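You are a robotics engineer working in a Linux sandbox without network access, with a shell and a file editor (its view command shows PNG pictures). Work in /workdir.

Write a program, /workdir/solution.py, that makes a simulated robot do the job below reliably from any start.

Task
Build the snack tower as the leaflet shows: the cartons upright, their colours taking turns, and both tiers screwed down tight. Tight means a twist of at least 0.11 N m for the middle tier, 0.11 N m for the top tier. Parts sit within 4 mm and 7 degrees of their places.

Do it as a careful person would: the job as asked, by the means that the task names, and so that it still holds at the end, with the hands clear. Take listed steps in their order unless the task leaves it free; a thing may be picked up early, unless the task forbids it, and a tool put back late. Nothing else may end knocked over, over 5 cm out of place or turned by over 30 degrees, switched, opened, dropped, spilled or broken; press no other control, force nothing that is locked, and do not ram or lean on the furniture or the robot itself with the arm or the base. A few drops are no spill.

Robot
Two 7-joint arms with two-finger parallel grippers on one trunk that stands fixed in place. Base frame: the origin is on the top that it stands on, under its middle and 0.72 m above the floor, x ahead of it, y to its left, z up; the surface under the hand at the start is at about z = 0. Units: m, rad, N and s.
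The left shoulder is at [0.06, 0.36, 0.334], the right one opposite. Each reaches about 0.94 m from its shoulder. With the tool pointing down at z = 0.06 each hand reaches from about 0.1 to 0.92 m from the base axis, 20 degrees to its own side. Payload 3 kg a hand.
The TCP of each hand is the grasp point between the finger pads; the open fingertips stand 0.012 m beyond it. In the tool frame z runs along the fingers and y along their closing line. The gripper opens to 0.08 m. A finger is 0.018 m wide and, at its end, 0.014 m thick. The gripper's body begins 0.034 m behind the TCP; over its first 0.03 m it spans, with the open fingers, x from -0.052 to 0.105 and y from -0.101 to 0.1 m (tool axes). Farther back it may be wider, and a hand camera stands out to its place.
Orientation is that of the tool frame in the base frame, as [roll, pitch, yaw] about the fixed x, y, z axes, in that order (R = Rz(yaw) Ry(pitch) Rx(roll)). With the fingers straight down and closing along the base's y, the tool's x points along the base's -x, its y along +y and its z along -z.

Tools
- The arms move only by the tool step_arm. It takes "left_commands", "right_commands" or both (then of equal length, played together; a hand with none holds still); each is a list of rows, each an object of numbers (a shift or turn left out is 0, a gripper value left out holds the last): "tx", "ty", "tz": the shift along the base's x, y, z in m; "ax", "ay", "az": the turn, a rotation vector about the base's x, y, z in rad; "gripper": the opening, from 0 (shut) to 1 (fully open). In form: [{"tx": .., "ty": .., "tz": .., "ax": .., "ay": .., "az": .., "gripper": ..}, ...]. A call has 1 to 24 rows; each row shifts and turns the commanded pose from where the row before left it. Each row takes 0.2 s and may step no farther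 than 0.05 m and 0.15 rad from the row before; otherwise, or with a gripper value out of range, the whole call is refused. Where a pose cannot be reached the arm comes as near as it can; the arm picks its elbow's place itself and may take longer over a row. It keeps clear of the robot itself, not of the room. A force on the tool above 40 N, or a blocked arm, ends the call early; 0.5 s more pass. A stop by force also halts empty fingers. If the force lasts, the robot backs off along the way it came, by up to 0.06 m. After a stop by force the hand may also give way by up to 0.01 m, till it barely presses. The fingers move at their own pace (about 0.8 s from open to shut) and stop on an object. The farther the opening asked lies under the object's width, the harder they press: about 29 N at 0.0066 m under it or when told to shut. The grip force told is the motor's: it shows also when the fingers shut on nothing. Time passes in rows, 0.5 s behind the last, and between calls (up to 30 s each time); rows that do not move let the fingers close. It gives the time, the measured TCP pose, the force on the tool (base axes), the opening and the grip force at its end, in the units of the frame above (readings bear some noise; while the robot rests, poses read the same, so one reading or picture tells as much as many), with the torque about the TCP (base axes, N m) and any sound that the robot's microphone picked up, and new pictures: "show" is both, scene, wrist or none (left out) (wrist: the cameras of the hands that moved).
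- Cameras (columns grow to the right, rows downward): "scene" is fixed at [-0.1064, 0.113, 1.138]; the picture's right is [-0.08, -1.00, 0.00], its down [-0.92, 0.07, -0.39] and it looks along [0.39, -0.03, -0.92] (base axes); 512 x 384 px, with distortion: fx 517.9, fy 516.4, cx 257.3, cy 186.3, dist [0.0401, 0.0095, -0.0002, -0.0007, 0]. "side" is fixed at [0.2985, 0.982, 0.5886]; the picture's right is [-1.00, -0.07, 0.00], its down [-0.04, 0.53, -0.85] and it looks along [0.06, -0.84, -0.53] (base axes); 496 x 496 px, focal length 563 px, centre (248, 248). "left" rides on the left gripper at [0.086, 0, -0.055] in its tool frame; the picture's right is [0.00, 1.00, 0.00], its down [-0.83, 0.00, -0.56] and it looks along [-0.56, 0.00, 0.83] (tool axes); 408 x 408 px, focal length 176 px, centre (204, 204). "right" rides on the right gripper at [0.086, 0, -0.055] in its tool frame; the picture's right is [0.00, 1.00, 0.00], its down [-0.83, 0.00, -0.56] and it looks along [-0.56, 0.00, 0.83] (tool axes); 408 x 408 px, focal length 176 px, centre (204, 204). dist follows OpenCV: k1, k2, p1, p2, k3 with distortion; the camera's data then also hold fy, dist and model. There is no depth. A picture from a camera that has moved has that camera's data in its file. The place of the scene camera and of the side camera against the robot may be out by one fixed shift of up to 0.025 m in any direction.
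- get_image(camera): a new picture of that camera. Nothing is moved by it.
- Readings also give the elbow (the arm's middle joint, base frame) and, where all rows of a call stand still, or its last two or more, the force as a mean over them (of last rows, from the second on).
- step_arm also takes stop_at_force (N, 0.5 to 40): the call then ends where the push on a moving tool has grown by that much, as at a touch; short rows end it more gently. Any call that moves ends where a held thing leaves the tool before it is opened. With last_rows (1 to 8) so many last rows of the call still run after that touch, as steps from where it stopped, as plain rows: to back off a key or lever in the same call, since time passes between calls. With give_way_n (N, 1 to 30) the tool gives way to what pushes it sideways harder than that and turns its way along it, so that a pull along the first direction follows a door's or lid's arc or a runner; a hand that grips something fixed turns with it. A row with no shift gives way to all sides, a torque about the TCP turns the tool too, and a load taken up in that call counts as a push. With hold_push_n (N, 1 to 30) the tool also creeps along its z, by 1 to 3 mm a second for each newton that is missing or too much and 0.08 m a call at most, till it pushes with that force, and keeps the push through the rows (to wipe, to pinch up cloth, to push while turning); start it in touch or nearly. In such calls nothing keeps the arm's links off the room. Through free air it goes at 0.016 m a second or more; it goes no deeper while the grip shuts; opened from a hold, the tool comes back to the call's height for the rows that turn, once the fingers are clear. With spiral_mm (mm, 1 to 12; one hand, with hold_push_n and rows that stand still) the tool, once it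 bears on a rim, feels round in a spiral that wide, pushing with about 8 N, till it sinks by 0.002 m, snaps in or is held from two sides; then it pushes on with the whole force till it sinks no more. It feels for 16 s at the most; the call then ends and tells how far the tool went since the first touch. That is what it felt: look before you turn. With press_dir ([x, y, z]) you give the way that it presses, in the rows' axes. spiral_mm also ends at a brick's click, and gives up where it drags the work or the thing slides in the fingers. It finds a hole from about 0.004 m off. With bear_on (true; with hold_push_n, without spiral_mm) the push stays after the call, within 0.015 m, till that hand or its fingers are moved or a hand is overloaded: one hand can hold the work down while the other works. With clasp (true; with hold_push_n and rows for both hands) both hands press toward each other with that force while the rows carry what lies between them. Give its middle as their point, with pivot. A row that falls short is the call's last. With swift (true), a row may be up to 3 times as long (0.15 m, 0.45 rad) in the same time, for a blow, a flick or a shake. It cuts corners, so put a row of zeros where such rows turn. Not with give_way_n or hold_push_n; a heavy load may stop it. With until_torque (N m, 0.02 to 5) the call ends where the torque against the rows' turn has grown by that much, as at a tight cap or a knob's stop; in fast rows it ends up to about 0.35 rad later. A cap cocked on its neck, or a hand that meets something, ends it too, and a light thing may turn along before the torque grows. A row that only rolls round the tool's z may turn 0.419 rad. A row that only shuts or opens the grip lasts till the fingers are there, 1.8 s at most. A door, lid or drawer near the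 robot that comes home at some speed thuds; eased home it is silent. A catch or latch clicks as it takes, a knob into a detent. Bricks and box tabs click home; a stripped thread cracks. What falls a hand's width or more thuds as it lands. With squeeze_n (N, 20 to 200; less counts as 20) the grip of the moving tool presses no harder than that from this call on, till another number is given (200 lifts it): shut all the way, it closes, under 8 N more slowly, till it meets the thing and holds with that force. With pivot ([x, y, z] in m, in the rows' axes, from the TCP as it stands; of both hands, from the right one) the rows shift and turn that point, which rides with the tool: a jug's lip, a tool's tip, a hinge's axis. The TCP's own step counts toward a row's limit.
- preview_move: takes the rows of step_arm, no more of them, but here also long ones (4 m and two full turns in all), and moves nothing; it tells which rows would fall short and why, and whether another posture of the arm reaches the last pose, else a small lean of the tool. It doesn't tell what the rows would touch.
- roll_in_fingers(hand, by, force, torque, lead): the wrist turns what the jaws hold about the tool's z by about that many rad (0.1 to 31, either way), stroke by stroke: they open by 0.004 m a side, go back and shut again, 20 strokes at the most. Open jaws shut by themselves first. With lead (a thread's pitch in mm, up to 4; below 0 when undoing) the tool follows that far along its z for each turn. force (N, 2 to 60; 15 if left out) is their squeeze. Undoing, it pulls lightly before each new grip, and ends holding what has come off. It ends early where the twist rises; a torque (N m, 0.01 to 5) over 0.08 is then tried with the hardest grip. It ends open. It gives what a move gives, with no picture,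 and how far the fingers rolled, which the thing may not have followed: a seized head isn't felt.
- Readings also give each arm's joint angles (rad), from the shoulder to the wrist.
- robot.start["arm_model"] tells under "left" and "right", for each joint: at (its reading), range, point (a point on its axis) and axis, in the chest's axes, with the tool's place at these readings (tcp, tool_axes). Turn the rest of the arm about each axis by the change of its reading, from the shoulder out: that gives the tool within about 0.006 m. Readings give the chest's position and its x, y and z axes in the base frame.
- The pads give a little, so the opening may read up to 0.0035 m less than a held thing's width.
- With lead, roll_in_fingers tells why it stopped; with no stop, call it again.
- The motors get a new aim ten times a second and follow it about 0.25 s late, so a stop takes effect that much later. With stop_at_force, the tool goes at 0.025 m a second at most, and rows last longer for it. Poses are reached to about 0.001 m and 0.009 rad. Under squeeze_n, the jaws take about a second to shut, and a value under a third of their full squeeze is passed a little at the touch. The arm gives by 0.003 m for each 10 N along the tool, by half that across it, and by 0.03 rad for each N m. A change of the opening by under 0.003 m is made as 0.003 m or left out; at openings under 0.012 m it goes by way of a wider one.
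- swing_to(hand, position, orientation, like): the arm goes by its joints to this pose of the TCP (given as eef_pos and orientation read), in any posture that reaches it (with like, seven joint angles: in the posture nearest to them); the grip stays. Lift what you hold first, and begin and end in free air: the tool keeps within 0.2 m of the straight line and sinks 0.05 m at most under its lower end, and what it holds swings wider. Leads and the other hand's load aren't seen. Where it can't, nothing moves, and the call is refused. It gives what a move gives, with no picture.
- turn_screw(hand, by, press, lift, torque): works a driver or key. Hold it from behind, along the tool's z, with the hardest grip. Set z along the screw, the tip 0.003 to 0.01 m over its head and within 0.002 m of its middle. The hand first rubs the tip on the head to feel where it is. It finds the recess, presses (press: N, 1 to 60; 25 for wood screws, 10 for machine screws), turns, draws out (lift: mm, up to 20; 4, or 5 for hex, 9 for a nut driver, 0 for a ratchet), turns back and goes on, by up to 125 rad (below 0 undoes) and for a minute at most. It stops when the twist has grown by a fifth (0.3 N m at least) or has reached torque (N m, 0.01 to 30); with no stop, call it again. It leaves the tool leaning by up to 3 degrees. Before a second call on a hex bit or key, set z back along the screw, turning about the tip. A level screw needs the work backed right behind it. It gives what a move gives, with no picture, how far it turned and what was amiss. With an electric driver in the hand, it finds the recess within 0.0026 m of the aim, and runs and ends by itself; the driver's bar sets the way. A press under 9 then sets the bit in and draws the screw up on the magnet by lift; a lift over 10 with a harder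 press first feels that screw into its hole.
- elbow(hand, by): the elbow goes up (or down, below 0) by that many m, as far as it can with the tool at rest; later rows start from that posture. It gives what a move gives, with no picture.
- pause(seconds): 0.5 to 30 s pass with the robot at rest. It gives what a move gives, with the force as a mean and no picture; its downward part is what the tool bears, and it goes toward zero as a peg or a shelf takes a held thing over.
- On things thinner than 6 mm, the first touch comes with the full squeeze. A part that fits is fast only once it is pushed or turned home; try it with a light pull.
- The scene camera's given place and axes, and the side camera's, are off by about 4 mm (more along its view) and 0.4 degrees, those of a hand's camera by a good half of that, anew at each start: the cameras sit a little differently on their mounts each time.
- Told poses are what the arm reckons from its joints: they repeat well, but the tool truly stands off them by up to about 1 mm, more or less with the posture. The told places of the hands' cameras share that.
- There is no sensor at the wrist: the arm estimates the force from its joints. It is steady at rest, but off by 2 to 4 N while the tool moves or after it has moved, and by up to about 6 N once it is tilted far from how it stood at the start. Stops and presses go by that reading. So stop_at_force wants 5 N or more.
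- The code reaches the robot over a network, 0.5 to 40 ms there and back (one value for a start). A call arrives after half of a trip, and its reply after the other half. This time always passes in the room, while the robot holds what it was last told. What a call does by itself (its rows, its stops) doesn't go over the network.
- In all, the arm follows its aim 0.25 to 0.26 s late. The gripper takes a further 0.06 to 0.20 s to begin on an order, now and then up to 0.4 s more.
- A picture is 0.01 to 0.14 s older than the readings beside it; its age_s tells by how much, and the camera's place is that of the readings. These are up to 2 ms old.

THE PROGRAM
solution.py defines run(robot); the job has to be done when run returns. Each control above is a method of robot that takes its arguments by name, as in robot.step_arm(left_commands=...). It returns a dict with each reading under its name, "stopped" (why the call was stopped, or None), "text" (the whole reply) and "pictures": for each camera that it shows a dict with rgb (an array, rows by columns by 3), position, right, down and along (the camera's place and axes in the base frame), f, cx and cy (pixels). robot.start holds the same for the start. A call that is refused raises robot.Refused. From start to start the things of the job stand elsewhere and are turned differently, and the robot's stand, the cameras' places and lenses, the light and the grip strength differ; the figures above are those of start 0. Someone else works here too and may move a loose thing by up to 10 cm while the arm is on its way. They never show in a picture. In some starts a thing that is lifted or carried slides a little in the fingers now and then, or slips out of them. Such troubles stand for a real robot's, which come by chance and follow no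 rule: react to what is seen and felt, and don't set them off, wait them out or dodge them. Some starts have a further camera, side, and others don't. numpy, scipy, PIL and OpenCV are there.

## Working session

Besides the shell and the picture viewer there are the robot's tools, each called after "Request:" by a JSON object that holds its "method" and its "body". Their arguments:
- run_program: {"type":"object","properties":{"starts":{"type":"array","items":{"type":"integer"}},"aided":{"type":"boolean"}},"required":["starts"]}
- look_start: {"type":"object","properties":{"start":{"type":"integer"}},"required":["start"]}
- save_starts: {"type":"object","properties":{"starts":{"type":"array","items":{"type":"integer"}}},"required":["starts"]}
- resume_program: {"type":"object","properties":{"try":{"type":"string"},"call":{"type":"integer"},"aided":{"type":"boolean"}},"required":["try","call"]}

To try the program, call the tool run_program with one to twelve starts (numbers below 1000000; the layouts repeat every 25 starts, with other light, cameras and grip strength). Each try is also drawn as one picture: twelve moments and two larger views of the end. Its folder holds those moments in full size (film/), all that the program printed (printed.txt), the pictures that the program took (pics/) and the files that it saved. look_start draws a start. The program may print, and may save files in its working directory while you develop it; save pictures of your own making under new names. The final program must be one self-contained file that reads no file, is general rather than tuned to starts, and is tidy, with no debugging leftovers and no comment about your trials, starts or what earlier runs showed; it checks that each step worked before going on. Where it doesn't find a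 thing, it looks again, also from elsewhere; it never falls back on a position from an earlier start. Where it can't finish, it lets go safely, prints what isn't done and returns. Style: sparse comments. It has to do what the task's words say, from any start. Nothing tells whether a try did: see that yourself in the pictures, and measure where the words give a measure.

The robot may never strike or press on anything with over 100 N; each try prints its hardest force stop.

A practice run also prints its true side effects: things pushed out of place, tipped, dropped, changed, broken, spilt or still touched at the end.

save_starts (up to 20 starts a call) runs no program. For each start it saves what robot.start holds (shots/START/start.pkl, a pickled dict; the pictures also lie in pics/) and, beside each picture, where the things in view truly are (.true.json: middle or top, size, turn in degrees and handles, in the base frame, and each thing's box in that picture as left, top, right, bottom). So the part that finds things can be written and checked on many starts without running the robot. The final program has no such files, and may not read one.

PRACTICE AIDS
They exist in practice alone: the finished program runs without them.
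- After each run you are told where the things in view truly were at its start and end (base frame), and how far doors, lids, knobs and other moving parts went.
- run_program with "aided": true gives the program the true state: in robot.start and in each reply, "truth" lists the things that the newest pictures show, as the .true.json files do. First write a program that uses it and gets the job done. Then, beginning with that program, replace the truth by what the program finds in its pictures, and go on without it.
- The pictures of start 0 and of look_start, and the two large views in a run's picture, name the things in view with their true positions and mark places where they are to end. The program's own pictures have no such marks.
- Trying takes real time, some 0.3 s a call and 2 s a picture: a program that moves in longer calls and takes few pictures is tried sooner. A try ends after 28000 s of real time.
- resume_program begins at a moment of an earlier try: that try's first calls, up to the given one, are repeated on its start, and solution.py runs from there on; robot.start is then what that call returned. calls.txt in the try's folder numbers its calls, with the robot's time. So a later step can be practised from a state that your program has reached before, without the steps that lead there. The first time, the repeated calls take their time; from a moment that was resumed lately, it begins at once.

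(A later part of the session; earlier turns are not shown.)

```bash
cd /workdir && sed -n 1010,1165p runs/039_start315/out.txt | cut -c1-200
```

```text
   922 1620.8 step r n8 by(-0.5 0.0 -16.1|0.0 -0.1 0.1) e(-0.1 -0.1 -0.6|-0.1 0.1 -0.2) F[2.5, 2.0, -1.4] Tz 0.32 z266.7 w20.9 
   923 1621.7 step r n1 g30.4 e(0.1 0.1 -0.1|0.0 -0.0 0.5) F[2.4, 2.2, -1.4] Tz 0.32 z266.6 w30.7 
   924 1622.6 step r n2 by(12.2 -15.6 2.5|0.0 0.0 0.0) e(-0.7 -0.1 0.3|0.0 0.0 0.0) F[1.5, 3.6, -3.8] Tz 0.28 z269.4 w30.7 
   925 1623.8 swin r dq 0.03 e(0.3 -0.0 0.5) q[-0.3  0.   0.9  2.3  1.4  1.5 -1.8] z360.1 w30.7 
  look v255 0.1s lollipop q0.86 d(0.0 0.0 0.0|0.0 0.0 0.0) err(2.7 2.0 -1.0) tilt 0.0/5;
 SEATED lollipop (0.0 0.0 0.0|-0.0 0.0 -0.0)
MOVE rake lollipop[0.33  0.091 0.258] lean 0 -> [ 0.197 -0.348  0.057] lean 33 left cost 3.2 w21 tilt 0/33 [6.0s] real 2634
   927 1632.6 swin r dq 0.02 e(-0.1 -0.1 0.4) q[-0.  -0.7  0.   1.8  0.   1.6 -1.8] z686.6 w30.7 
   928 1634.8 swin l dq 0.01 e(-0.5 0.2 0.3) q[ 1.  -0.8 -0.3  2.7  1.1  0.5 -2.2] z506.6 w79.5 
   929 1636.9 swin l dq 0.03 e(-0.6 0.1 -0.5) q[ 0.6 -0.6  0.1  2.5  0.1  1.2 -3.2] z377.2 w79.5 
   930 1640.0 step l n1 g37.4 e(0.0 0.0 0.5|0.1 0.1 0.0) F[-1.2, -0.6, 0.9] Tz -0.22 z377.7 w39.4 
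  look v256 0.1s lollipop q0.80 d(-4.0 -2.1 0.0|0.0 0.0 -0.0) err(-1.2 -0.1 -1.0) tilt 0.0/5;
   932 1644.5 step l n19 by(-3.9 -2.1 -90.3|0.2 0.5 -0.2) e(0.5 0.6 -0.9|-0.2 0.0 0.1) F[-2.4, 1.0, 0.7] Tz -0.01 z286.5 w36.5 
  look v257 0.1s lollipop q0.83 d(0.0 -0.2 0.3|2.5 -1.9 0.0) err(-0.3 0.9 -0.7) tilt 3.2/5;
   934 1647.3 step l n11 by(-0.3 -0.7 -23.6|0.2 -0.0 -0.1) e(0.2 -0.4 0.2|-0.2 -0.1 -0.3) F[-0.1, 0.0, 0.5] Tz -0.15 z263.1 w36.5 
   935 1649.0 step l n1 g0.0 e(0.1 0.0 0.1|-0.1 0.1 -0.0) F[0.0, 0.0, 0.6] Tz -0.15 z263.2 w19.7 
   936 1650.4 step l n4 by(0.0 0.0 40.0|0.0 0.0 0.0) e(-0.1 0.3 -0.1|0.0 0.0 -0.1) F[-1.6, 0.6, -0.1] Tz -0.11 z303.1 w19.7 
   937 1651.4 swin l dq 0.03 e(-0.2 0.2 0.6) q[ 0.6 -0.6  0.1  2.5  0.1  1.2 -3.2] z393.1 w19.7 
  look v258 0.1s hold q0.83 (-0.5 0.0 0.3|0.0 0.0 -0.0) err(-1.6 -0.7 -0.9) tilt 0.8/5;
   939 1654.7 swin l dq 0.03 e(-0.2 -0.6 -0.2) q[ 1.   0.7  0.3  1.6  0.5  0.8 -1.4] z176.0 w19.7 
  look v259 0.1s hold q0.83 (-0.5 0.0 0.3|0.0 0.0 -0.0) err(1.1 -2.1 0.0) tilt 33.3/34;
   941 1659.1 step l n19 by(0.5 1.1 -90.2|0.2 0.0 0.3) e(-0.8 1.5 0.7|-0.3 -0.1 0.1) F[-1.5, 0.5, 0.4] Tz -0.27 z86.5 w19.7 
   942 1662.1 step l n12 by(0.8 -1.5 -26.7|0.3 0.1 -0.1) e(0.0 -0.3 0.2|0.3 -0.0 0.1) F[-2.6, 0.0, 1.0] Tz -0.11 z60.0 w19.7 
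   943 1667.0 step l n22 by(54.9 3.0 -0.2|-0.3 0.0 -0.1) e(-0.4 -0.9 0.0|-0.2 0.0 0.0) F[-4.0, -0.1, 0.0] Tz -0.26 z59.8 w19.7 
   944 1668.1 step l n3 by(0.0 0.0 26.0|0.0 0.0 0.0) e(0.2 0.2 -0.4|0.1 -0.1 0.0) F[-2.6, 0.6, -1.0] Tz -0.26 z85.4 w19.7 
   945 1671.5 swin l dq 0.01 e(-0.1 0.2 -0.5) q[ 1.1  0.8  0.2  1.3 -0.1  1.2  0.4] z161.2 w19.7 
  look v260 0.0s hold q0.83 (-0.5 0.0 0.3|0.0 0.0 -0.0) err(1.0 3.9 -1.2) tilt 9.7/7; DOUBT lollipop[ 0.17 -0.34  0.01]
   947 1675.6 swin l dq 0.00 e(0.1 -0.0 -0.5) q[ 1.   0.8  0.2  1.3  0.1  1.2 -2. ] z179.4 w19.7 
  look v261 0.1s hold q0.83 (-0.5 0.0 0.3|0.0 0.0 -0.0) err(2.0 -1.6 -2.1) tilt 15.1/22; DOUBT lollipop[ 0.17 -0.34  0.01]
   949 1678.6 swin l dq 0.01 e(0.0 -0.1 -0.0) q[ 0.9  0.3  0.2  2.1  0.2  0.9 -0.5] z173.2 w19.7 
   950 1681.6 swin l dq 0.00 e(0.1 0.2 0.1) q[1.  0.4 0.3 2.  0.1 0.8 1.1] z162.0 w19.7 
  look v262 0.1s hold q0.83 (-0.5 0.0 0.3|0.0 0.0 -0.0) err(-1.8 3.2 -1.9) tilt 10.1/7; DOUBT lollipop[ 0.17 -0.34  0.01]
 FOUND [0.3s] lollipop[ 0.21 -0.33  0.01] q0.85 missing {}
 PUT seat lollipop[ 0.246 -0.205  0.157] lean 10 -> [0.308 0.082 0.266] lean 0 left cost 0.1 w21 tilt 0 [0.0s]
   952 1684.9 swin l dq 0.00 e(-0.3 0.1 0.2) q[ 0.7 -0.6  0.1  2.5  0.1  1.3 -0.5] z400.4 w19.7 
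   953 1686.0 step r n1 g80.0 e(0.1 0.0 -0.1|0.1 0.0 -0.5) F[1.1, 1.2, 0.0] Tz 0.2 z686.5 w80.0 
   954 1688.4 swin r dq 0.03 e(0.2 0.1 0.3) q[ 0.  -0.4 -0.   2.4 -0.   1.2 -1.8] z384.5 w80.0 
   955 1692.6 swin r dq 0.03 e(-0.3 -0.4 0.2) q[ 0.7 -0.4  0.2  2.9  2.6  0.7 -0.3] z260.8 w80.0 
   956 1693.6 paus r {'seconds': 0.5} z261.0 w80.0 
  look v263 0.1s hold q0.83 (-0.5 0.0 0.3|0.0 0.0 -0.0) err(2.2 3.7 -2.0) tilt 0.6/9;
   958 1694.6 swin l dq 0.01 e(0.1 0.1 -0.2) q[ 0.7 -0.6  0.1  2.6  0.1  1.1 -0.5] z357.0 w19.7 
   959 1695.5 step l n2 by(-0.1 -0.1 -11.8|0.0 0.0 -0.1) e(0.4 0.0 0.2|-0.0 0.0 0.1) F[-1.3, 2.0, 0.7] Tz -0.11 z345.4 w19.7 
   960 1696.5 paus r {'seconds': 0.5} z261.0 w80.0 
  look v264 0.1s hold q0.83 (-0.5 0.0 0.3|0.0 0.0 -0.0) err(1.8 3.7 -1.7) tilt 0.7/9;
   962 1697.6 swin l dq 0.01 e(0.1 -0.1 0.4) q[ 0.7 -0.6  0.1  2.5  0.1  1.3 -0.5] z400.6 w19.7 
   963 1699.4 swin r dq 0.02 e(0.6 0.1 0.1) q[ 0.4 -0.1  0.2  2.7  1.8  1.1  0.6] z243.2 w80.0 
   964 1700.4 paus r {'seconds': 0.5} z243.1 w80.0 
  look v265 0.1s hold q0.83 (-0.5 0.0 0.3|0.0 0.0 -0.0) err(2.5 3.6 -1.9) tilt 0.7/9;
   966 1701.5 swin l dq 0.01 e(0.2 -0.2 0.2) q[ 0.7 -0.6  0.1  2.6  0.1  1.1 -0.5] z357.4 w19.7 
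   967 1702.6 step l n3 by(-0.2 0.2 -12.2|0.0 0.0 -0.1) e(-0.5 0.3 -0.6|-0.0 0.0 0.1) F[-2.4, 0.4, 0.8] Tz -0.06 z344.6 w19.7 
   968 1703.6 paus r {'seconds': 0.5} z243.1 w80.0 
  look v266 0.1s hold q0.83 (-0.5 0.0 0.3|0.0 0.0 -0.0) err(1.9 3.1 -2.4) tilt 0.7/9;
   970 1704.6 swin l dq 0.01 e(0.4 -0.3 -0.1) q[ 0.7 -0.6  0.1  2.5  0.1  1.3 -0.5] z400.1 w19.7 
   971 1706.6 swin r dq 0.00 e(0.3 -0.3 0.2) q[0.3 0.3 0.2 2.1 0.9 1.7 1.4] z275.9 w80.0 
   972 1707.6 paus r {'seconds': 0.5} z276.1 w80.0 
  look v267 0.1s hold q0.83 (-0.5 0.0 0.3|0.0 0.0 -0.0) err(1.8 3.3 -2.3) tilt 0.7/9;
   974 1708.6 swin l dq 0.01 e(0.2 0.1 0.2) q[ 0.7 -0.6  0.1  2.6  0.1  1.1 -0.5] z357.4 w19.7 
   975 1709.8 step l n3 by(-0.2 -0.1 -12.2|-0.0 0.1 -0.1) e(-0.8 0.6 -0.7|0.0 0.0 0.1) F[-2.0, -0.4, 0.9] Tz -0.16 z344.5 w19.7 
   976 1710.8 paus r {'seconds': 0.5} z276.1 w80.0 
  look v268 0.1s hold q0.83 (-0.5 0.0 0.3|0.0 0.0 -0.0) err(1.6 3.3 -2.5) tilt 0.6/9;
  stick [264, 266, 268, 263, 265, 267] d(0.9 0.8 1.4|-7.7 4.7 -0.4) q3.11 tip(-4.4 -8.0 2.2) shifts ['(-0.2 -0.2 -0.5)', '(0.5 -0.8 -0.1)', '(1.2 -0.4 -0.0)'] err(1.1 -0.2 -0.4) tilt 9.2/9
   978 1714.4 step l n8 by(-0.4 -1.8 -36.1|8.2 -4.2 0.3) e(0.3 0.1 0.3|-0.3 0.2 -0.2) F[-2.8, 1.5, 0.7] Tz -0.27 z309.0 w19.7 
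   979 1715.7 step l n4 by(-0.3 -0.1 -19.3|0.3 -0.2 0.2) e(-0.7 -0.2 -0.0|0.2 -0.2 -0.1) F[-1.0, -1.1, 0.2] Tz -0.16 z289.7 w19.7 
   980 1716.4 step l n1 by(0.7 0.2 -3.0|-0.2 0.2 0.1) e(0.4 -0.2 0.2|0.3 -0.1 0.3) F[-2.9, 0.3, 0.2] Tz -0.24 z286.9 w19.7 
   981 1717.1 step l n1 by(-0.4 0.2 -2.2|-0.3 0.1 -0.3) e(0.2 0.2 -0.0|-0.2 -0.2 -0.2) F[-3.4, 0.3, 1.9] Tz -0.19 z284.7 w19.7 
   982 1719.3 step l n8 by(-0.2 -0.2 -16.0|0.2 0.2 0.2) e(-0.5 -0.3 -0.4|-0.1 0.3 0.2) F[-0.1, -0.8, 0.4] Tz -0.01 z268.3 w19.7 
   983 1720.2 step l n1 g30.4 e(0.0 0.0 -0.1|0.0 0.0 0.0) F[-0.1, -0.8, 0.4] Tz -0.02 z268.2 w30.7 
   984 1721.3 step l n3 by(-1.9 -3.3 24.7|0.0 0.0 0.0) e(0.3 0.6 0.2|-0.1 -0.1 -0.1) F[-0.5, -0.7, 0.3] Tz -0.15 z293.1 w30.7 
   985 1722.3 swin l dq 0.02 e(0.3 -0.2 0.1) q[ 0.7 -0.6  0.1  2.5  0.1  1.2 -0.5] z385.3 w30.7 
  look v269 0.1s lollipop q0.75 d(-2.6 1.4 0.1|0.0 0.0 0.0) err(-0.5 1.5 -0.9) tilt 0.0/2;
 SEATED lollipop (0.0 0.0 0.1|0.0 0.0 0.0)
MOVE roll lollipop[ 0.209 -0.333  0.011] lean 83 -> [ 0.182 -0.343  0.019] lean 83 left cost 10.3 w0 tilt 30/30 [1.7s] real 2809
   987 1726.5 swin r dq 0.00 e(-0.1 -0.2 0.4) q[-0.  -0.7  0.   1.8 -0.   1.6  0.3] z686.8 w80.0 
   988 1729.5 swin l dq 0.02 e(-0.6 -0.4 -0.6) q[ 1.   0.8  0.3  1.5  0.4  0.9 -1.9] z130.9 w30.7 
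   989 1731.6 step l n1 g0.0 e(0.3 0.1 0.7|0.0 0.0 0.0) F[-1.9, 1.1, 1.8] Tz -0.44 z131.6 w0.0 
  look v270 0.1s lollipop q0.84 d(-0.1 -0.2 -0.0|0.2 0.1 0.0) err(-0.5 1.3 0.6) tilt 83.1/82;
   991 1736.0 step l n19 by(-0.2 0.5 -90.4|0.4 0.1 0.1) e(0.1 -0.3 -0.7|0.2 -0.1 -0.2) F[-1.0, 0.3, -0.6] Tz -0.33 z40.5 w0.0 
  look v271 0.1s lollipop q0.84 d(0.0 0.0 0.0|0.0 0.0 0.0) err(-0.5 1.3 0.6) tilt 83.1/82;
   993 1738.2 step l n8 by(-6.9 -2.2 -12.3|-0.2 0.0 0.2) e(0.4 0.5 -0.5|0.2 -0.0 0.3) F[-3.2, -0.2, 1.2] Tz -0.22 z27.7 w0.0 
   994 1739.8 step l n4 by(-0.4 -0.5 -5.5|-0.2 0.0 -0.3) e(-0.5 -0.6 4.5|-0.2 0.3 -0.1) F[-0.3, 1.9, -0.6] Tz -0.15 z26.7 w0.0 STOP  row 4 (left hand): the force on the tool changed by as much
   995 1742.9 step l n13 by(-27.2 -9.9 6.3|0.0 0.0 0.0) e(1.5 0.7 0.6|-0.1 -0.2 0.1) F[1.1, 1.5, 4.7] Tz -0.14 z33.6 w0.0 
   996 1743.8 step l n2 by(0.0 0.0 6.0|0.0 0.0 0.0) e(-1.4 0.0 -1.8|0.1 0.1 -0.0) F[-1.9, 0.6, -1.1] Tz -0.25 z37.8 w0.0 
   997 1744.5 step l n1 g0.0 e(0.2 -0.1 0.1|-0.1 0.1 0.1) F[-1.9, 0.6, -1.1] Tz -0.24 z37.9 w0.0 
   998 1745.5 step l n2 by(7.1 2.6 12.9|0.0 0.0 0.0) e(0.0 0.3 0.6|0.0 -0.1 -0.1) F[-2.2, 0.9, -0.3] Tz -0.39 z51.4 w0.0 
   999 1746.5 swin l dq 0.05 e(-0.6 0.3 0.2) q[ 1.   0.7  0.3  1.6  0.4  0.9 -1.8] z139.1 w0.0 
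   1000 1747.9 swin l dq 0.05 e(0.1 0.4 -0.1) q[ 1.1  0.8  0.2  1.2  0.1  1.2 -2. ] z183.9 w0.0 
  look v272 0.1s DOUBT lollipop[ 0.2  -0.34  0.01]
   1002 1753.0 swin l dq 0.02 e(-0.1 0.1 -0.5) q[1.1 0.4 0.1 1.9 0.1 0.9 1.1] z165.5 w0.0 
  look v273 0.1s DOUBT lollipop[ 0.2  -0.34  0.01]
   1004 1756.0 swin l dq 0.03 e(-0.2 0.6 -0.0) q[ 1.   0.6  0.2  1.8 -0.   0.6 -0.4] z184.0 w0.0 
  look v274 0.1s DOUBT lollipop[ 0.2  -0.34  0.01]
 FOUND [0.2s] lollipop[ 0.19 -0.34  0.01] q0.87 missing {}
MOVE rake lollipop[0.31  0.104 0.258] lean 0 -> [ 0.214 -0.367  0.065] lean 15 left cost 2.9 w21 tilt 0/15 [4.3s] real 2857
   1006 1763.3 swin l dq 0.01 e(-0.2 0.5 0.1) q[ 0.6 -0.6  0.1  2.6  0.1  1.2 -0.7] z377.7 w0.0 
   1007 1764.4 step l n1 g37.4 e(0.1 -0.1 0.0|0.0 -0.1 0.4) F[-1.7, 1.1, 1.8] Tz -0.29 z377.7 w37.1 
  look v275 0.1s lollipop q0.73 d(-1.0 0.8 0.2|0.0 0.0 0.0) err(-1.0 0.4 -0.8) tilt 0.0/3;
   1009 1768.8 step l n19 by(-0.9 0.7 -90.0|0.7 0.5 -0.2) e(1.3 -1.2 0.7|0.1 0.3 -0.2) F[-3.5, -0.5, 0.4] Tz -0.12 z288.4 w37.1 
  look v276 0.1s lollipop q0.76 d(0.1 0.0 0.1|0.0 0.0 0.0) err(-0.9 0.4 -0.8) tilt 0.0/3;
   1011 1771.9 step l n12 by(-0.9 0.9 -25.7|-0.1 -0.3 0.2) e(-0.1 0.6 -0.3|0.2 -0.2 -0.1) F[-2.1, -0.5, 1.3] Tz 0.03 z262.4 w37.1 
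   1012 1773.8 step l n1 g0.0 e(0.0 0.0 -0.1|0.0 0.0 0.0) F[-2.0, -0.5, 1.3] Tz 0.02 z262.3 w19.7 
   1013 1775.2 step l n4 by(0.0 0.0 40.0|0.0 0.0 0.0) e(-0.4 0.2 0.1|0.0 0.0 0.0) F[-0.9, -0.7, 0.8] Tz -0.21 z302.4 w19.4 
   1014 1776.2 swin l dq 0.01 e(0.4 -0.2 0.0) q[ 0.6 -0.6  0.1  2.5  0.1  1.3 -0.6] z392.4 w19.4 
  look v277 0.1s hold q0.76 (-0.6 0.0 -0.4|0.0 0.0 -0.0) err(0.1 -0.6 -1.0) tilt 0.8/3;
   1016 1779.8 swin l dq 0.05 e(-0.0 0.1 -0.2) q[ 1.   0.8  0.3  1.2  0.   1.1 -2.6] z199.2 w19.4 
  look v278 0.1s hold q0.76 (-0.6 0.0 -0.4|0.0 0.0 -0.0) err(0.6 1.4 -1.7) tilt 15.0/17;
   1018 1785.0 step l n21 by(-49.3 1.7 -90.6|1.0 0.4 -0.3) e(0.7 0.6 -0.2|0.0 -0.3 0.4) F[-0.5, 0.0, 0.2] Tz -0.17 z108.4 w19.4 
   1019 1789.0 step l n17 by(-0.7 -0.6 -39.8|-0.0 0.3 -0.4) e(0.2 -0.1 -0.2|0.0 0.2 -0.2) F[-2.2, -1.0, 0.1] Tz -0.28 z68.4 w19.4 
   1020 1793.9 step l n22 by(52.2 16.9 0.2|-0.0 -0.2 0.2) e(-0.8 -1.4 0.3|-0.0 0.3 -0.2) F[-2.3, 0.2, 0.2] Tz -0.24 z68.9 w19.4 
   1021 1795.2 step l n4 by(0.0 0.0 40.0|0.0 0.0 0.0) e(0.7 0.8 -0.1|0.1 -0.1 0.1) F[-1.9, 0.2, 0.1] Tz -0.21 z108.8 w19.7 
   1022 1796.7 swin l dq 0.04 e(-0.1 0.4 -0.5) q[ 1.1  0.9  0.1  1.2  0.1  1.2 -2. ] z179.7 w19.7 
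  look v279 0.1s hold q0.76 (-0.6 0.0 -0.4|0.0 0.0 -0.0) err(5.4 1.9 -4.1) tilt 15.1/30; DOUBT lollipop[ 0.19 -0.34  0.01]
   1024 1801.7 swin l dq 0.02 e(-0.4 0.2 0.0) q[1.  0.4 0.2 1.9 0.1 0.8 1.1] z162.1 w19.4 
  look v280 0.1s hold q0.76 (-0.6 0.0 -0.4|0.0 0.0 -0.0) err(-5.6 -1.0 -0.9) tilt 10.3/5; DOUBT lollipop[ 0.19 -0.34  0.01]
   1026 1804.7 swin l dq 0.02 e(0.4 -0.1 -0.6) q[ 1.   0.6  0.2  1.8  0.   0.6 -0.4] z179.9 w19.4 
  look v281 0.1s hold q0.76 (-0.6 0.0 -0.4|0.0 0.0 -0.0) err(-1.1 5.5 -3.9) tilt 14.8/29; DOUBT lollipop[ 0.19 -0.34  0.01]
 FOUND [0.2s] lollipop[ 0.21 -0.32  0.01] q0.83 missing {}
 PUT seat lollipop[ 0.342 -0.291  0.177] lean 15 -> [0.33  0.091 0.266] lean 0 left cost 0.2 w21 tilt 0 [0.0s]
   1028 1808.0 swin l dq 0.03 e(-0.8 0.3 0.3) q[ 0.6 -0.6  0.1  2.5  0.1  1.2  1.2] z399.2 w19.4 
   1029 1809.3 swin l dq 0.03 e(-0.6 0.1 0.1) q[ 0.6 -0.6  0.1  2.5  0.1  1.2  1.2] z399.0 w19.4 
   1030 1811.9 swin r dq 0.02 e(0.2 -0.4 0.3) q[ 0.1 -0.5 -0.   2.9  1.3  1.3  0.1] z296.1 w80.0 
   1031 1813.2 swin r dq 0.02 e(0.4 0.3 -0.3) q[ 0.3 -0.4  0.2  2.8  1.7  1.1  0.1] z295.4 w80.0 
   1032 1814.2 paus r {'seconds': 0.5} z295.6 w80.0 
  look v282 0.1s hold q0.76 (-0.6 0.0 -0.4|0.0 0.0 -0.0) err(-3.5 -3.1 -2.0) tilt 0.8/15;
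   1034 1815.2 swin l dq 0.04 e(0.1 -0.3 -0.3) q[ 0.6 -0.6  0.1  2.5  0.1  1.1  1.2] z355.6 w19.4 
   1035 1816.1 step l n2 by(-0.1 0.3 -11.7|0.0 0.2 -0.1) e(0.0 0.3 0.3|-0.2 0.3 0.1) F[-0.7, -0.8, 0.1] Tz -0.37 z344.2 w19.4 
   1036 1817.1 paus r {'seconds': 0.5} z295.6 w80.0 
  look v283 0.1s hold q0.76 (-0.6 0.0 -0.4|0.0 0.0 -0.0) err(-4.0 -3.1 -2.5) tilt 0.7/14;
   1038 1818.1 swin l dq 0.05 e(-0.2 -0.3 0.1) q[ 0.6 -0.6  0.1  2.4  0.1  1.3  1.2] z399.0 w19.4 
   1039 1819.6 swin r dq 0.01 e(0.1 -0.5 0.1) q[ 0.2 -0.2  0.   2.5  1.2  1.5 -0.4] z321.9 w80.0 
   1040 1821.0 swin r dq 0.01 e(0.4 0.2 0.6) q[ 0.2  0.2  0.1  2.1  1.   1.7 -0.8] z298.2 w80.0 
   1041 1822.7 swin r dq 0.01 e(0.2 -1.0 0.2) q[ 0.3  0.3  0.2  2.   1.1  1.6 -0.7] z297.8 w80.0 
   1042 1823.7 paus r {'seconds': 0.5} z297.9 w80.0 
  look v284 0.1s hold q0.76 (-0.6 0.0 -0.4|0.0 0.0 -0.0) err(-3.3 -3.4 -2.4) tilt 0.7/14;
   1044 1824.7 swin l dq 0.03 e(0.3 0.4 0.2) q[ 0.7 -0.5  0.1  2.5  0.1  1.1  1.2] z356.1 w19.4 
   1045 1825.8 step l n3 by(-0.3 -0.4 -12.2|0.2 -0.2 -0.1) e(-0.3 0.0 -0.1|-0.1 -0.2 0.1) F[-2.1, 0.2, 1.0] Tz -0.13 z343.8 w19.4 
   1046 1826.8 paus r {'seconds': 0.5} z297.9 w80.0 
  look v285 0.1s hold q0.76 (-0.6 0.0 -0.4|0.0 0.0 -0.0) err(-3.1 -3.4 -2.0) tilt 0.9/15;
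   1048 1827.9 swin l dq 0.04 e(0.1 -0.1 0.4) q[ 0.6 -0.6  0.1  2.5  0.1  1.2  1.2] z399.3 w19.4 
   1049 1832.2 swin r dq 0.01 e(-0.3 -0.2 0.2) q[0.3 0.7 0.2 1.9 1.1 2.  1.4] z226.2 w80.0 
   1050 1833.2 paus r {'seconds': 0.5} z226.4 w80.0 
  look v286 0.1s hold q0.76 (-0.6 0.0 -0.4|0.0 0.0 -0.0) err(-3.8 -3.6 -1.9) tilt 0.9/15;
   1052 1834.2 swin l dq 0.04 e(0.1 -0.2 -0.0) q[ 0.6 -0.6  0.1  2.5  0.1  1.1  1.2] z355.9 w19.4 
   1053 1835.1 step l n2 by(-0.1 0.2 -12.0|0.2 0.3 -0.1) e(-0.2 0.5 -0.5|0.4 0.3 0.1) F[-2.2, 0.1, -0.5] Tz -0.15 z343.4 w19.4 
   1054 1836.1 paus r {'seconds': 0.5} z226.4 w80.0 
  look v287 0.1s hold q0.76 (-0.6 0.0 -0.4|0.0 0.0 -0.0) err(-3.3 -2.6 -2.2) tilt 0.2/14;
  stick [283, 285, 287, 282, 284, 286] d(-1.0 -0.7 0.1|9.1 -10.3 -0.1) q2.94 tip(10.7 9.5 2.0) shifts ['(-0.7 -0.5 -1.5)', '(0.6 -0.1 -1.3)', '(0.8 -0.0 0.4)'] err(0.9 0.3 -1.2) tilt 13.8/14
SETBACK it hangs otherwise than thought
 PUT seat lollipop[0.329 0.09  0.341] lean 14 -> [0.33  0.091 0.266] lean 0 left cost 0.7 w21 tilt 14 [0.0s]
   1056 1839.1 swin r dq 0.02 e(0.1 -0.4 0.3) q[0.1 0.3 0.1 2.2 0.9 2.1 1.3] z286.9 w80.0 
   1057 1841.4 swin r dq 0.01 e(0.1 0.2 0.3) q[ 0.  -0.6 -0.   1.8 -0.   1.6  0.3] z686.5 w80.0 
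   1058 1845.8 swin l dq 0.01 e(-0.2 0.2 0.1) q[ 0.7 -0.5  0.2  2.4 -0.2  1.3 -1.5] z398.6 w19.4 
   1059 1847.2 swin l dq 0.01 e(-0.2 0.2 -0.0) q[ 0.7 -0.5  0.2  2.4 -0.2  1.3 -1.5] z398.5 w19.4 
   1060 1848.6 swin l dq 0.01 e(-0.2 0.2 -0.0) q[ 0.7 -0.5  0.2  2.4 -0.2  1.3 -1.5] z398.5 w19.4 
   1061 1851.7 swin r dq 0.01 e(0.3 0.5 0.1) q[ 0.  -0.1 -0.   0.5  0.   2.1  0.3] z914.4 w80.0 
   1062 1854.2 swin r dq 0.33 e(0.6 0.3 0.0) q[ 0.1 -0.  -0.   1.7  0.8  1.8  0.3] z545.8 w80.0 
   1063 1856.8 swin r dq 0.69 e(0.0 -0.3 0.4) q[0.1 0.  0.  2.8 1.5 1.6 0.3] z230.5 w80.0 
```

```bash
cd /workdir && cat dev.py mvs.py; grep -n "FOUND" runs/039_start315/out.txt | tail -22 | cut -c1-200; sed -n 1,10p runs/039_start315/out.txt | cut -c1-1200
```

```text
import glob, pickle, time, sys, os
from util import save, grid
exec(''.join(open(f).read() for f in sorted(glob.glob('/workdir/src/s[0-9]*.py'))))
np.set_printoptions(precision=4,suppress=True,linewidth=170)
def tool_of(st,h):
    T=at(*st[h+'_eef_pos']); T[:3,:3]=Rotation.from_euler('xyz',st[h+'_orientation']).as_matrix(); return T
def logviews(path,cal=True):
    out=[]; L=[l for l in pickle.load(open(path+'/log.pkl','rb')) if l['cam'] in('left','right')]
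    f=path+'/skew.pkl'
    if not os.path.exists(f): pickle.dump({h:camera_skew([l['pic'] for l in L if l['cam']==h][:6],.08) for h in set(l['cam'] for l in L)},open(f,'wb'))
    sk=pickle.load(open(f,'rb'))
    for l in L:
        h=l['cam']; st=l['state']; o='left' if h=='right' else 'right'
        B=moved(grown(hand_solids(st[h+'_width'])[:6],.002),tool_of(st,h))
        if 'arm_solids' in globals(): B=join(B,arm_solids(o,np.array([st[o+'_joint angles']]),hand_solids(st[o+'_width']))[0])
        v=View(l['pic'],B,sk[h] if cal else np.eye(4)); v.hand=h; v.log=l; v.width=st[h+'_width']; v.skew=sk[h]; out.append(v)
    return out
def orthos(V,z,res=.002,x=(.8,0),y=(.8,-.85)):
    X,Y=np.meshgrid(np.arange(x[0],x[1],-res),np.arange(y[0],y[1],-res),indexing='ij'); P=np.stack([X,Y,X*0+z],-1); A=[]
    for v in V:
        px,d=v.project(P); im=lookup(v.rgb,px); im[~v.shows(px)|((px[...,1]>245)&(np.abs(px[...,0]-204)>60))|(d<.05)]=np.nan; A.append(im)
    A=np.sort(np.array(A),0); n=(~np.isnan(A)).sum(0)
    return np.nan_to_num(np.take_along_axis(A,(n//2)[None].clip(0,len(V)-1),0)[0]).clip(0,255).astype(np.uint8)
def overlay(v,items,k=3,crop=None,others=None,size=None):
    im=cv2.resize(np.clip(v.rgb,0,255).astype(np.uint8),None,fx=k,fy=k,interpolation=cv2.INTER_CUBIC); P=[]
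    for sh,T in items:
        e=open_edges(v,sh,T,join() if others is None else others,most=2000)
        for p,pl in zip(e['pixel'],e['plain']):
            cv2.circle(im,tuple(np.round(((p+.5)*k-.5)*8).astype(int)),5 if k<3 else 8,(0,160,255) if pl else (0,255,0),-1,cv2.LINE_AA,3); P.append(p)
    if crop and P:
        P=np.array(P); c=(P.min(0)+P.max(0))/2; r=np.ptp(P,axis=0).max()/2+crop
        a=np.maximum((c-r)*k,0).astype(int); b=((c+r)*k).astype(int); im=im[a[1]:b[1],a[0]:b[0]]
    if size: s=size/max(im.shape[:2]); im=cv2.resize(im,None,fx=s,fy=s,interpolation=cv2.INTER_AREA if s<1 else cv2.INTER_LINEAR)
    return im
def backp(v,u,w,z):
    d=axes(v.T)@np.r_[(np.array([u,w])-v.centre)/v.f,1]; o=pos(v.T); return o+d*(z-o[2])/d[2]
def tri(*obs):
    A=np.zeros((3,3));b=np.zeros(3)
    for v,u,w in obs:
        d=unit(axes(v.T)@np.r_[(np.array([u,w])-v.centre)/v.f,1]); M=np.eye(3)-np.outer(d,d); A+=M; b+=M@pos(v.T)
    return np.linalg.solve(A,b)
SURVEYS={**{s:f'runs/004_start{s}' for s in range(4)},**{s:f'runs/005_start{s}' for s in(4,5,6,7,9,10,11)},**{s:f'runs/006_start{s}' for s in(8,12,13,14,15,16,17,18,19,20,21,23)}}
def rv(run,n):
    d=pickle.load(open(f'/workdir/runs/{run}/v{n}.pkl','rb')); v=View(d['pic'],d['blockers'],d['skew']); v.n=n; v.state=d['state']; v.hand=d['hand']; return v
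def rs(run,tag):
    d=pickle.load(open(f'/workdir/runs/{run}/{tag if isinstance(tag,str) else "s%d"%tag}.pkl','rb')); sc=Scene(); sc.mishaps=d['mishaps']; sc.far_edge=d.get('far_edge',.735); C={}; sc.held=None
    for t in d['things']:
        th=Thing.__new__(Thing); th.__dict__.update(t); th.shape=SHAPES[t['kind']]; th.tight|=th.kind not in TIERS
        for n in t['views']:
            if n not in C: C[n]=rv(run,n); C[n].T=C[n].tool@MOUNT@d['skew'][C[n].hand]
        th.views=[C[n] for n in t['views']]; sc.things.append(th)
        if t['held']: sc.held=th
    sc.d=d; return sc
def show(run,ns,name='a',k=2,size=None,c=3,marks=True):
    ims=[]
    for n in ns:
        v=rv(run,n); sc=rs(run,n) if os.path.exists(f'/workdir/runs/{run}/s{n}.pkl') else Scene()
        ims.append(overlay(v,[(t.shape,t.T) for t in sc.things if t.shape.radius<.15 and (marks is True or t.kind in marks)],k,others=sc.solids() if sc.things else None,size=size))
    save(name,grid(ims,min(c,len(ims))))
def plan_view(sc,k=600):
    im=np.full((int(.72*k),int(1.4*k),3),255,np.uint8); P=lambda p:np.stack([(.75-p[...,1])*k,(.72-p[...,0])*k],-1).astype(np.int32)
    C=dict(red=(200,0,0),teal=(0,130,130),pink=(255,100,200),yellow=(220,190,0),lollipop=(255,100,0),hoop=(120,0,180))
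    for h in HANDS: cv2.circle(im,tuple(P(pos(SHOULDER[h]))),int(.097*k),(0,0,0))
    for y in (sc.left_edge(),sc.left_edge()-TABLE_WIDTH): cv2.line(im,tuple(P(np.array([0,y]))),tuple(P(np.array([.72,y]))),(0,0,0))
    for t in sorted(sc.things,key=lambda t:t.T[2,3]):
        if t.kind in('leaflet','side table'): continue
        for o in t.solids:
            pts=apply(o['T'],(np.stack(mesh(*[[-1,1]]*3),1) if not o['round'] else np.vstack([around(16)[:,:3,0]+UP,around(16)[:,:3,0]-UP]))*(o['half']+o['grow']))
            cv2.polylines(im,[cv2.convexHull(P(pts))],True,C.get(t.kind,(150,150,150)),1+(t.kind in C))
        if t.kind in CARTONS: cv2.arrowedLine(im,tuple(P(pos(t.T))),tuple(P(pos(t.T@at(z=.035)))),C[t.kind],tipLength=.3)
    return im
from dev import *
def mv(m): return 'None' if not m else f"{m.purpose} {m.thing.kind}{pos(m.thing.T).round(3)} -> {pos(m.end.T).round(3)} {m.end.hand} cost {m.cost:.1f} w{m.end.grasp['width']*1000:.0f} open {m.start.opening*1000:.0f} tilt {180-lean(m.start.tool)/DEG:.0f} z {m.start.tool[2,3]:.4f} q {m.start.q.round(1)}"
if __name__=='__main__':
  for r,n in (('031_start126','f68'),('031_start126','f78'),('031_start140',215)):
    sc=rs(r,n); sc.mishaps=[]; t=sc.due()[0]; print(r,n,sc.grasp_cost(t,most=20),mv(sc.next_move()), t.kind in CARTONS and mv(sc.drag(t)))
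  sc=rs('031_start149',112); V=[rv('031_start149',n) for n in (110,111,112,113,114)]
  for v in V: v.blockers=v.blockers[v.blockers['grow']<.09]
  f=sc.candidates('pink',1,V)
  sc.add(f[0]); sc.read_print(f[0]); print(sc.grasp_cost(f[0],most=20),mv(sc.next_move()))
456: FOUND [0.4s] red[0.49 0.16 0.01] q0.94 missing {}
478: FOUND [0.3s] red[0.49 0.08 0.01] q0.90 missing {}
498: FOUND [0.3s] red[0.49 0.1  0.01] q0.90 missing {}
520: FOUND [0.3s] red[0.5  0.07 0.01] q0.95 missing {}
541: FOUND [0.4s] red[0.5  0.08 0.01] q0.92 missing {}
561: FOUND [0.3s] red[0.5  0.06 0.01] q0.96 missing {}
581: FOUND [0.3s] red[0.47 0.03 0.01] q0.94 missing {}
660: FOUND [0.5s] hoop[0.32 0.09 0.03] q0.80 seated missing {}
684: FOUND [0.1s] middle[ 0.25 -0.08  0.01] q0.80 missing {}
955: FOUND [0.2s] lollipop[ 0.22 -0.29  0.02] q0.89 missing {}
1042: FOUND [0.3s] lollipop[ 0.21 -0.33  0.01] q0.85 missing {}
1101: FOUND [0.2s] lollipop[ 0.19 -0.34  0.01] q0.87 missing {}
1125: FOUND [0.2s] lollipop[ 0.21 -0.32  0.01] q0.83 missing {}
1285: FOUND [0.3s] lollipop[ 0.19 -0.33  0.01] q0.87 missing {}
1400: FOUND [0.4s] lollipop[0.33 0.09 0.26] q0.86 seated missing {}
1428: FOUND [0.3s] lollipop[ 0.21 -0.32  0.01] q0.85 missing {}
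1520: FOUND [0.3s] lollipop[ 0.19 -0.33  0.01] q0.87 missing {}
1546: FOUND [0.3s] lollipop[ 0.24 -0.32  0.02] q0.82 missing {}
1647: FOUND [0.3s] lollipop[ 0.21 -0.32  0.01] q0.88 missing {}
1668: FOUND [0.2s] lollipop[ 0.19 -0.33  0.01] q0.87 missing {}
1699: FOUND [0.3s] lollipop[ 0.23 -0.32  0.02] q0.83 missing {}
1817: FOUND [0.3s] lollipop[ 0.14 -0.35  0.01] q0.84 missing {}
   1 1.7 step l n5 by(-175.8 106.8 -70.8|3.2 14.8 -24.9) e(-0.3 -0.2 -0.3|-0.1 -0.1 0.1) F[-2.2, -0.4, 0.1] Tz -0.21 z249.7 w80.0 
   4 3.7 step l n6 by(119.7 -70.5 20.2|0.1 0.0 -75.1) e(0.4 0.4 0.1|0.2 0.2 0.1) F[-2.8, 1.2, -0.1] Tz -0.19 z270.0 w80.0 
   7 5.5 step l n5 by(-20.8 -180.4 -0.3|-5.5 5.1 -70.0) e(-0.6 -0.6 0.1|-0.3 0.1 -0.3) F[0.5, -0.3, 0.8] Tz -0.1 z269.8 w80.0 
   10 7.6 step l n7 by(-79.1 60.8 -20.1|15.2 -11.2 84.6) e(0.7 0.6 -0.8|-0.1 0.0 0.4) F[-0.7, -0.3, 1.2] Tz -0.17 z248.9 w80.0 
   13 9.6 step l n7 by(-60.8 -160.8 0.5|-5.8 -6.6 84.5) e(-0.9 -0.0 0.8|0.3 0.2 -0.0) F[-1.7, 0.4, -0.5] Tz -0.19 z250.2 w80.0 
   16 11.2 step l n5 by(131.1 -70.0 19.4|-0.1 -0.4 70.1) e(0.6 -0.5 0.1|0.2 -0.2 0.1) F[-1.2, 0.7, -0.6] Tz -0.21 z269.7 w80.0 
 FOUND [9.8s] base[ 0.32  0.09 -0.  ] q0.75 hoop[ 0.39 -0.32  0.01] q0.77 middle[ 0.23 -0.12  0.01] q0.68 top[ 0.52 -0.11  0.01] q0.77 holder[ 0.26 -0.29  0.01] q0.78 parts board[ 0.37 -0.2  -0.  ] q0.77 carton board[0.34 0.4  0.  ] q0.60 leaflet[0.51 0.22 0.  ] q0.85 teal[0.25 0.51 0.05] q0.78 teal[0.3  0.37 0.05] q0.75 teal[0.31 0.27 0.05] q0.73 red[0.42 0.32 0.05] q0.72 red[0.48 0.33 0.01] q0.70 red[0.42 0.59 0.01] q0.70 pink[0.44 0.48 0.04] q0.78 pink[0.36 0.46 0.04] q0.68 yellow[0.23 0.39 0.04] q0.69 yellow[0.45 0.55 0.03] q0.65 lollipop[ 0.43 -0.2   0.02] q0.88 lollipop[ 0.23 -0.29  0.02] q0.76 lollipop[ 0.17 -0.33  0.01] q0.76 side table[0.38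 0.71 0.  ] q0.74 missing {}
 FOUND [0.0s] missing {}
   19 24.4 swin r dq 0.01 e(-0.6 -0.4 0.5) q[-0.  -0.7  0.   1.8  0.   1.6  0.3] z686.6 w80.0 
MOVE seat red[0.416 0.315 0.052] lean 0 -> [0.306 0.032 0.064] lean 0 left cost 0.1 w22 tilt 10/10 [0.8s] real 61
```

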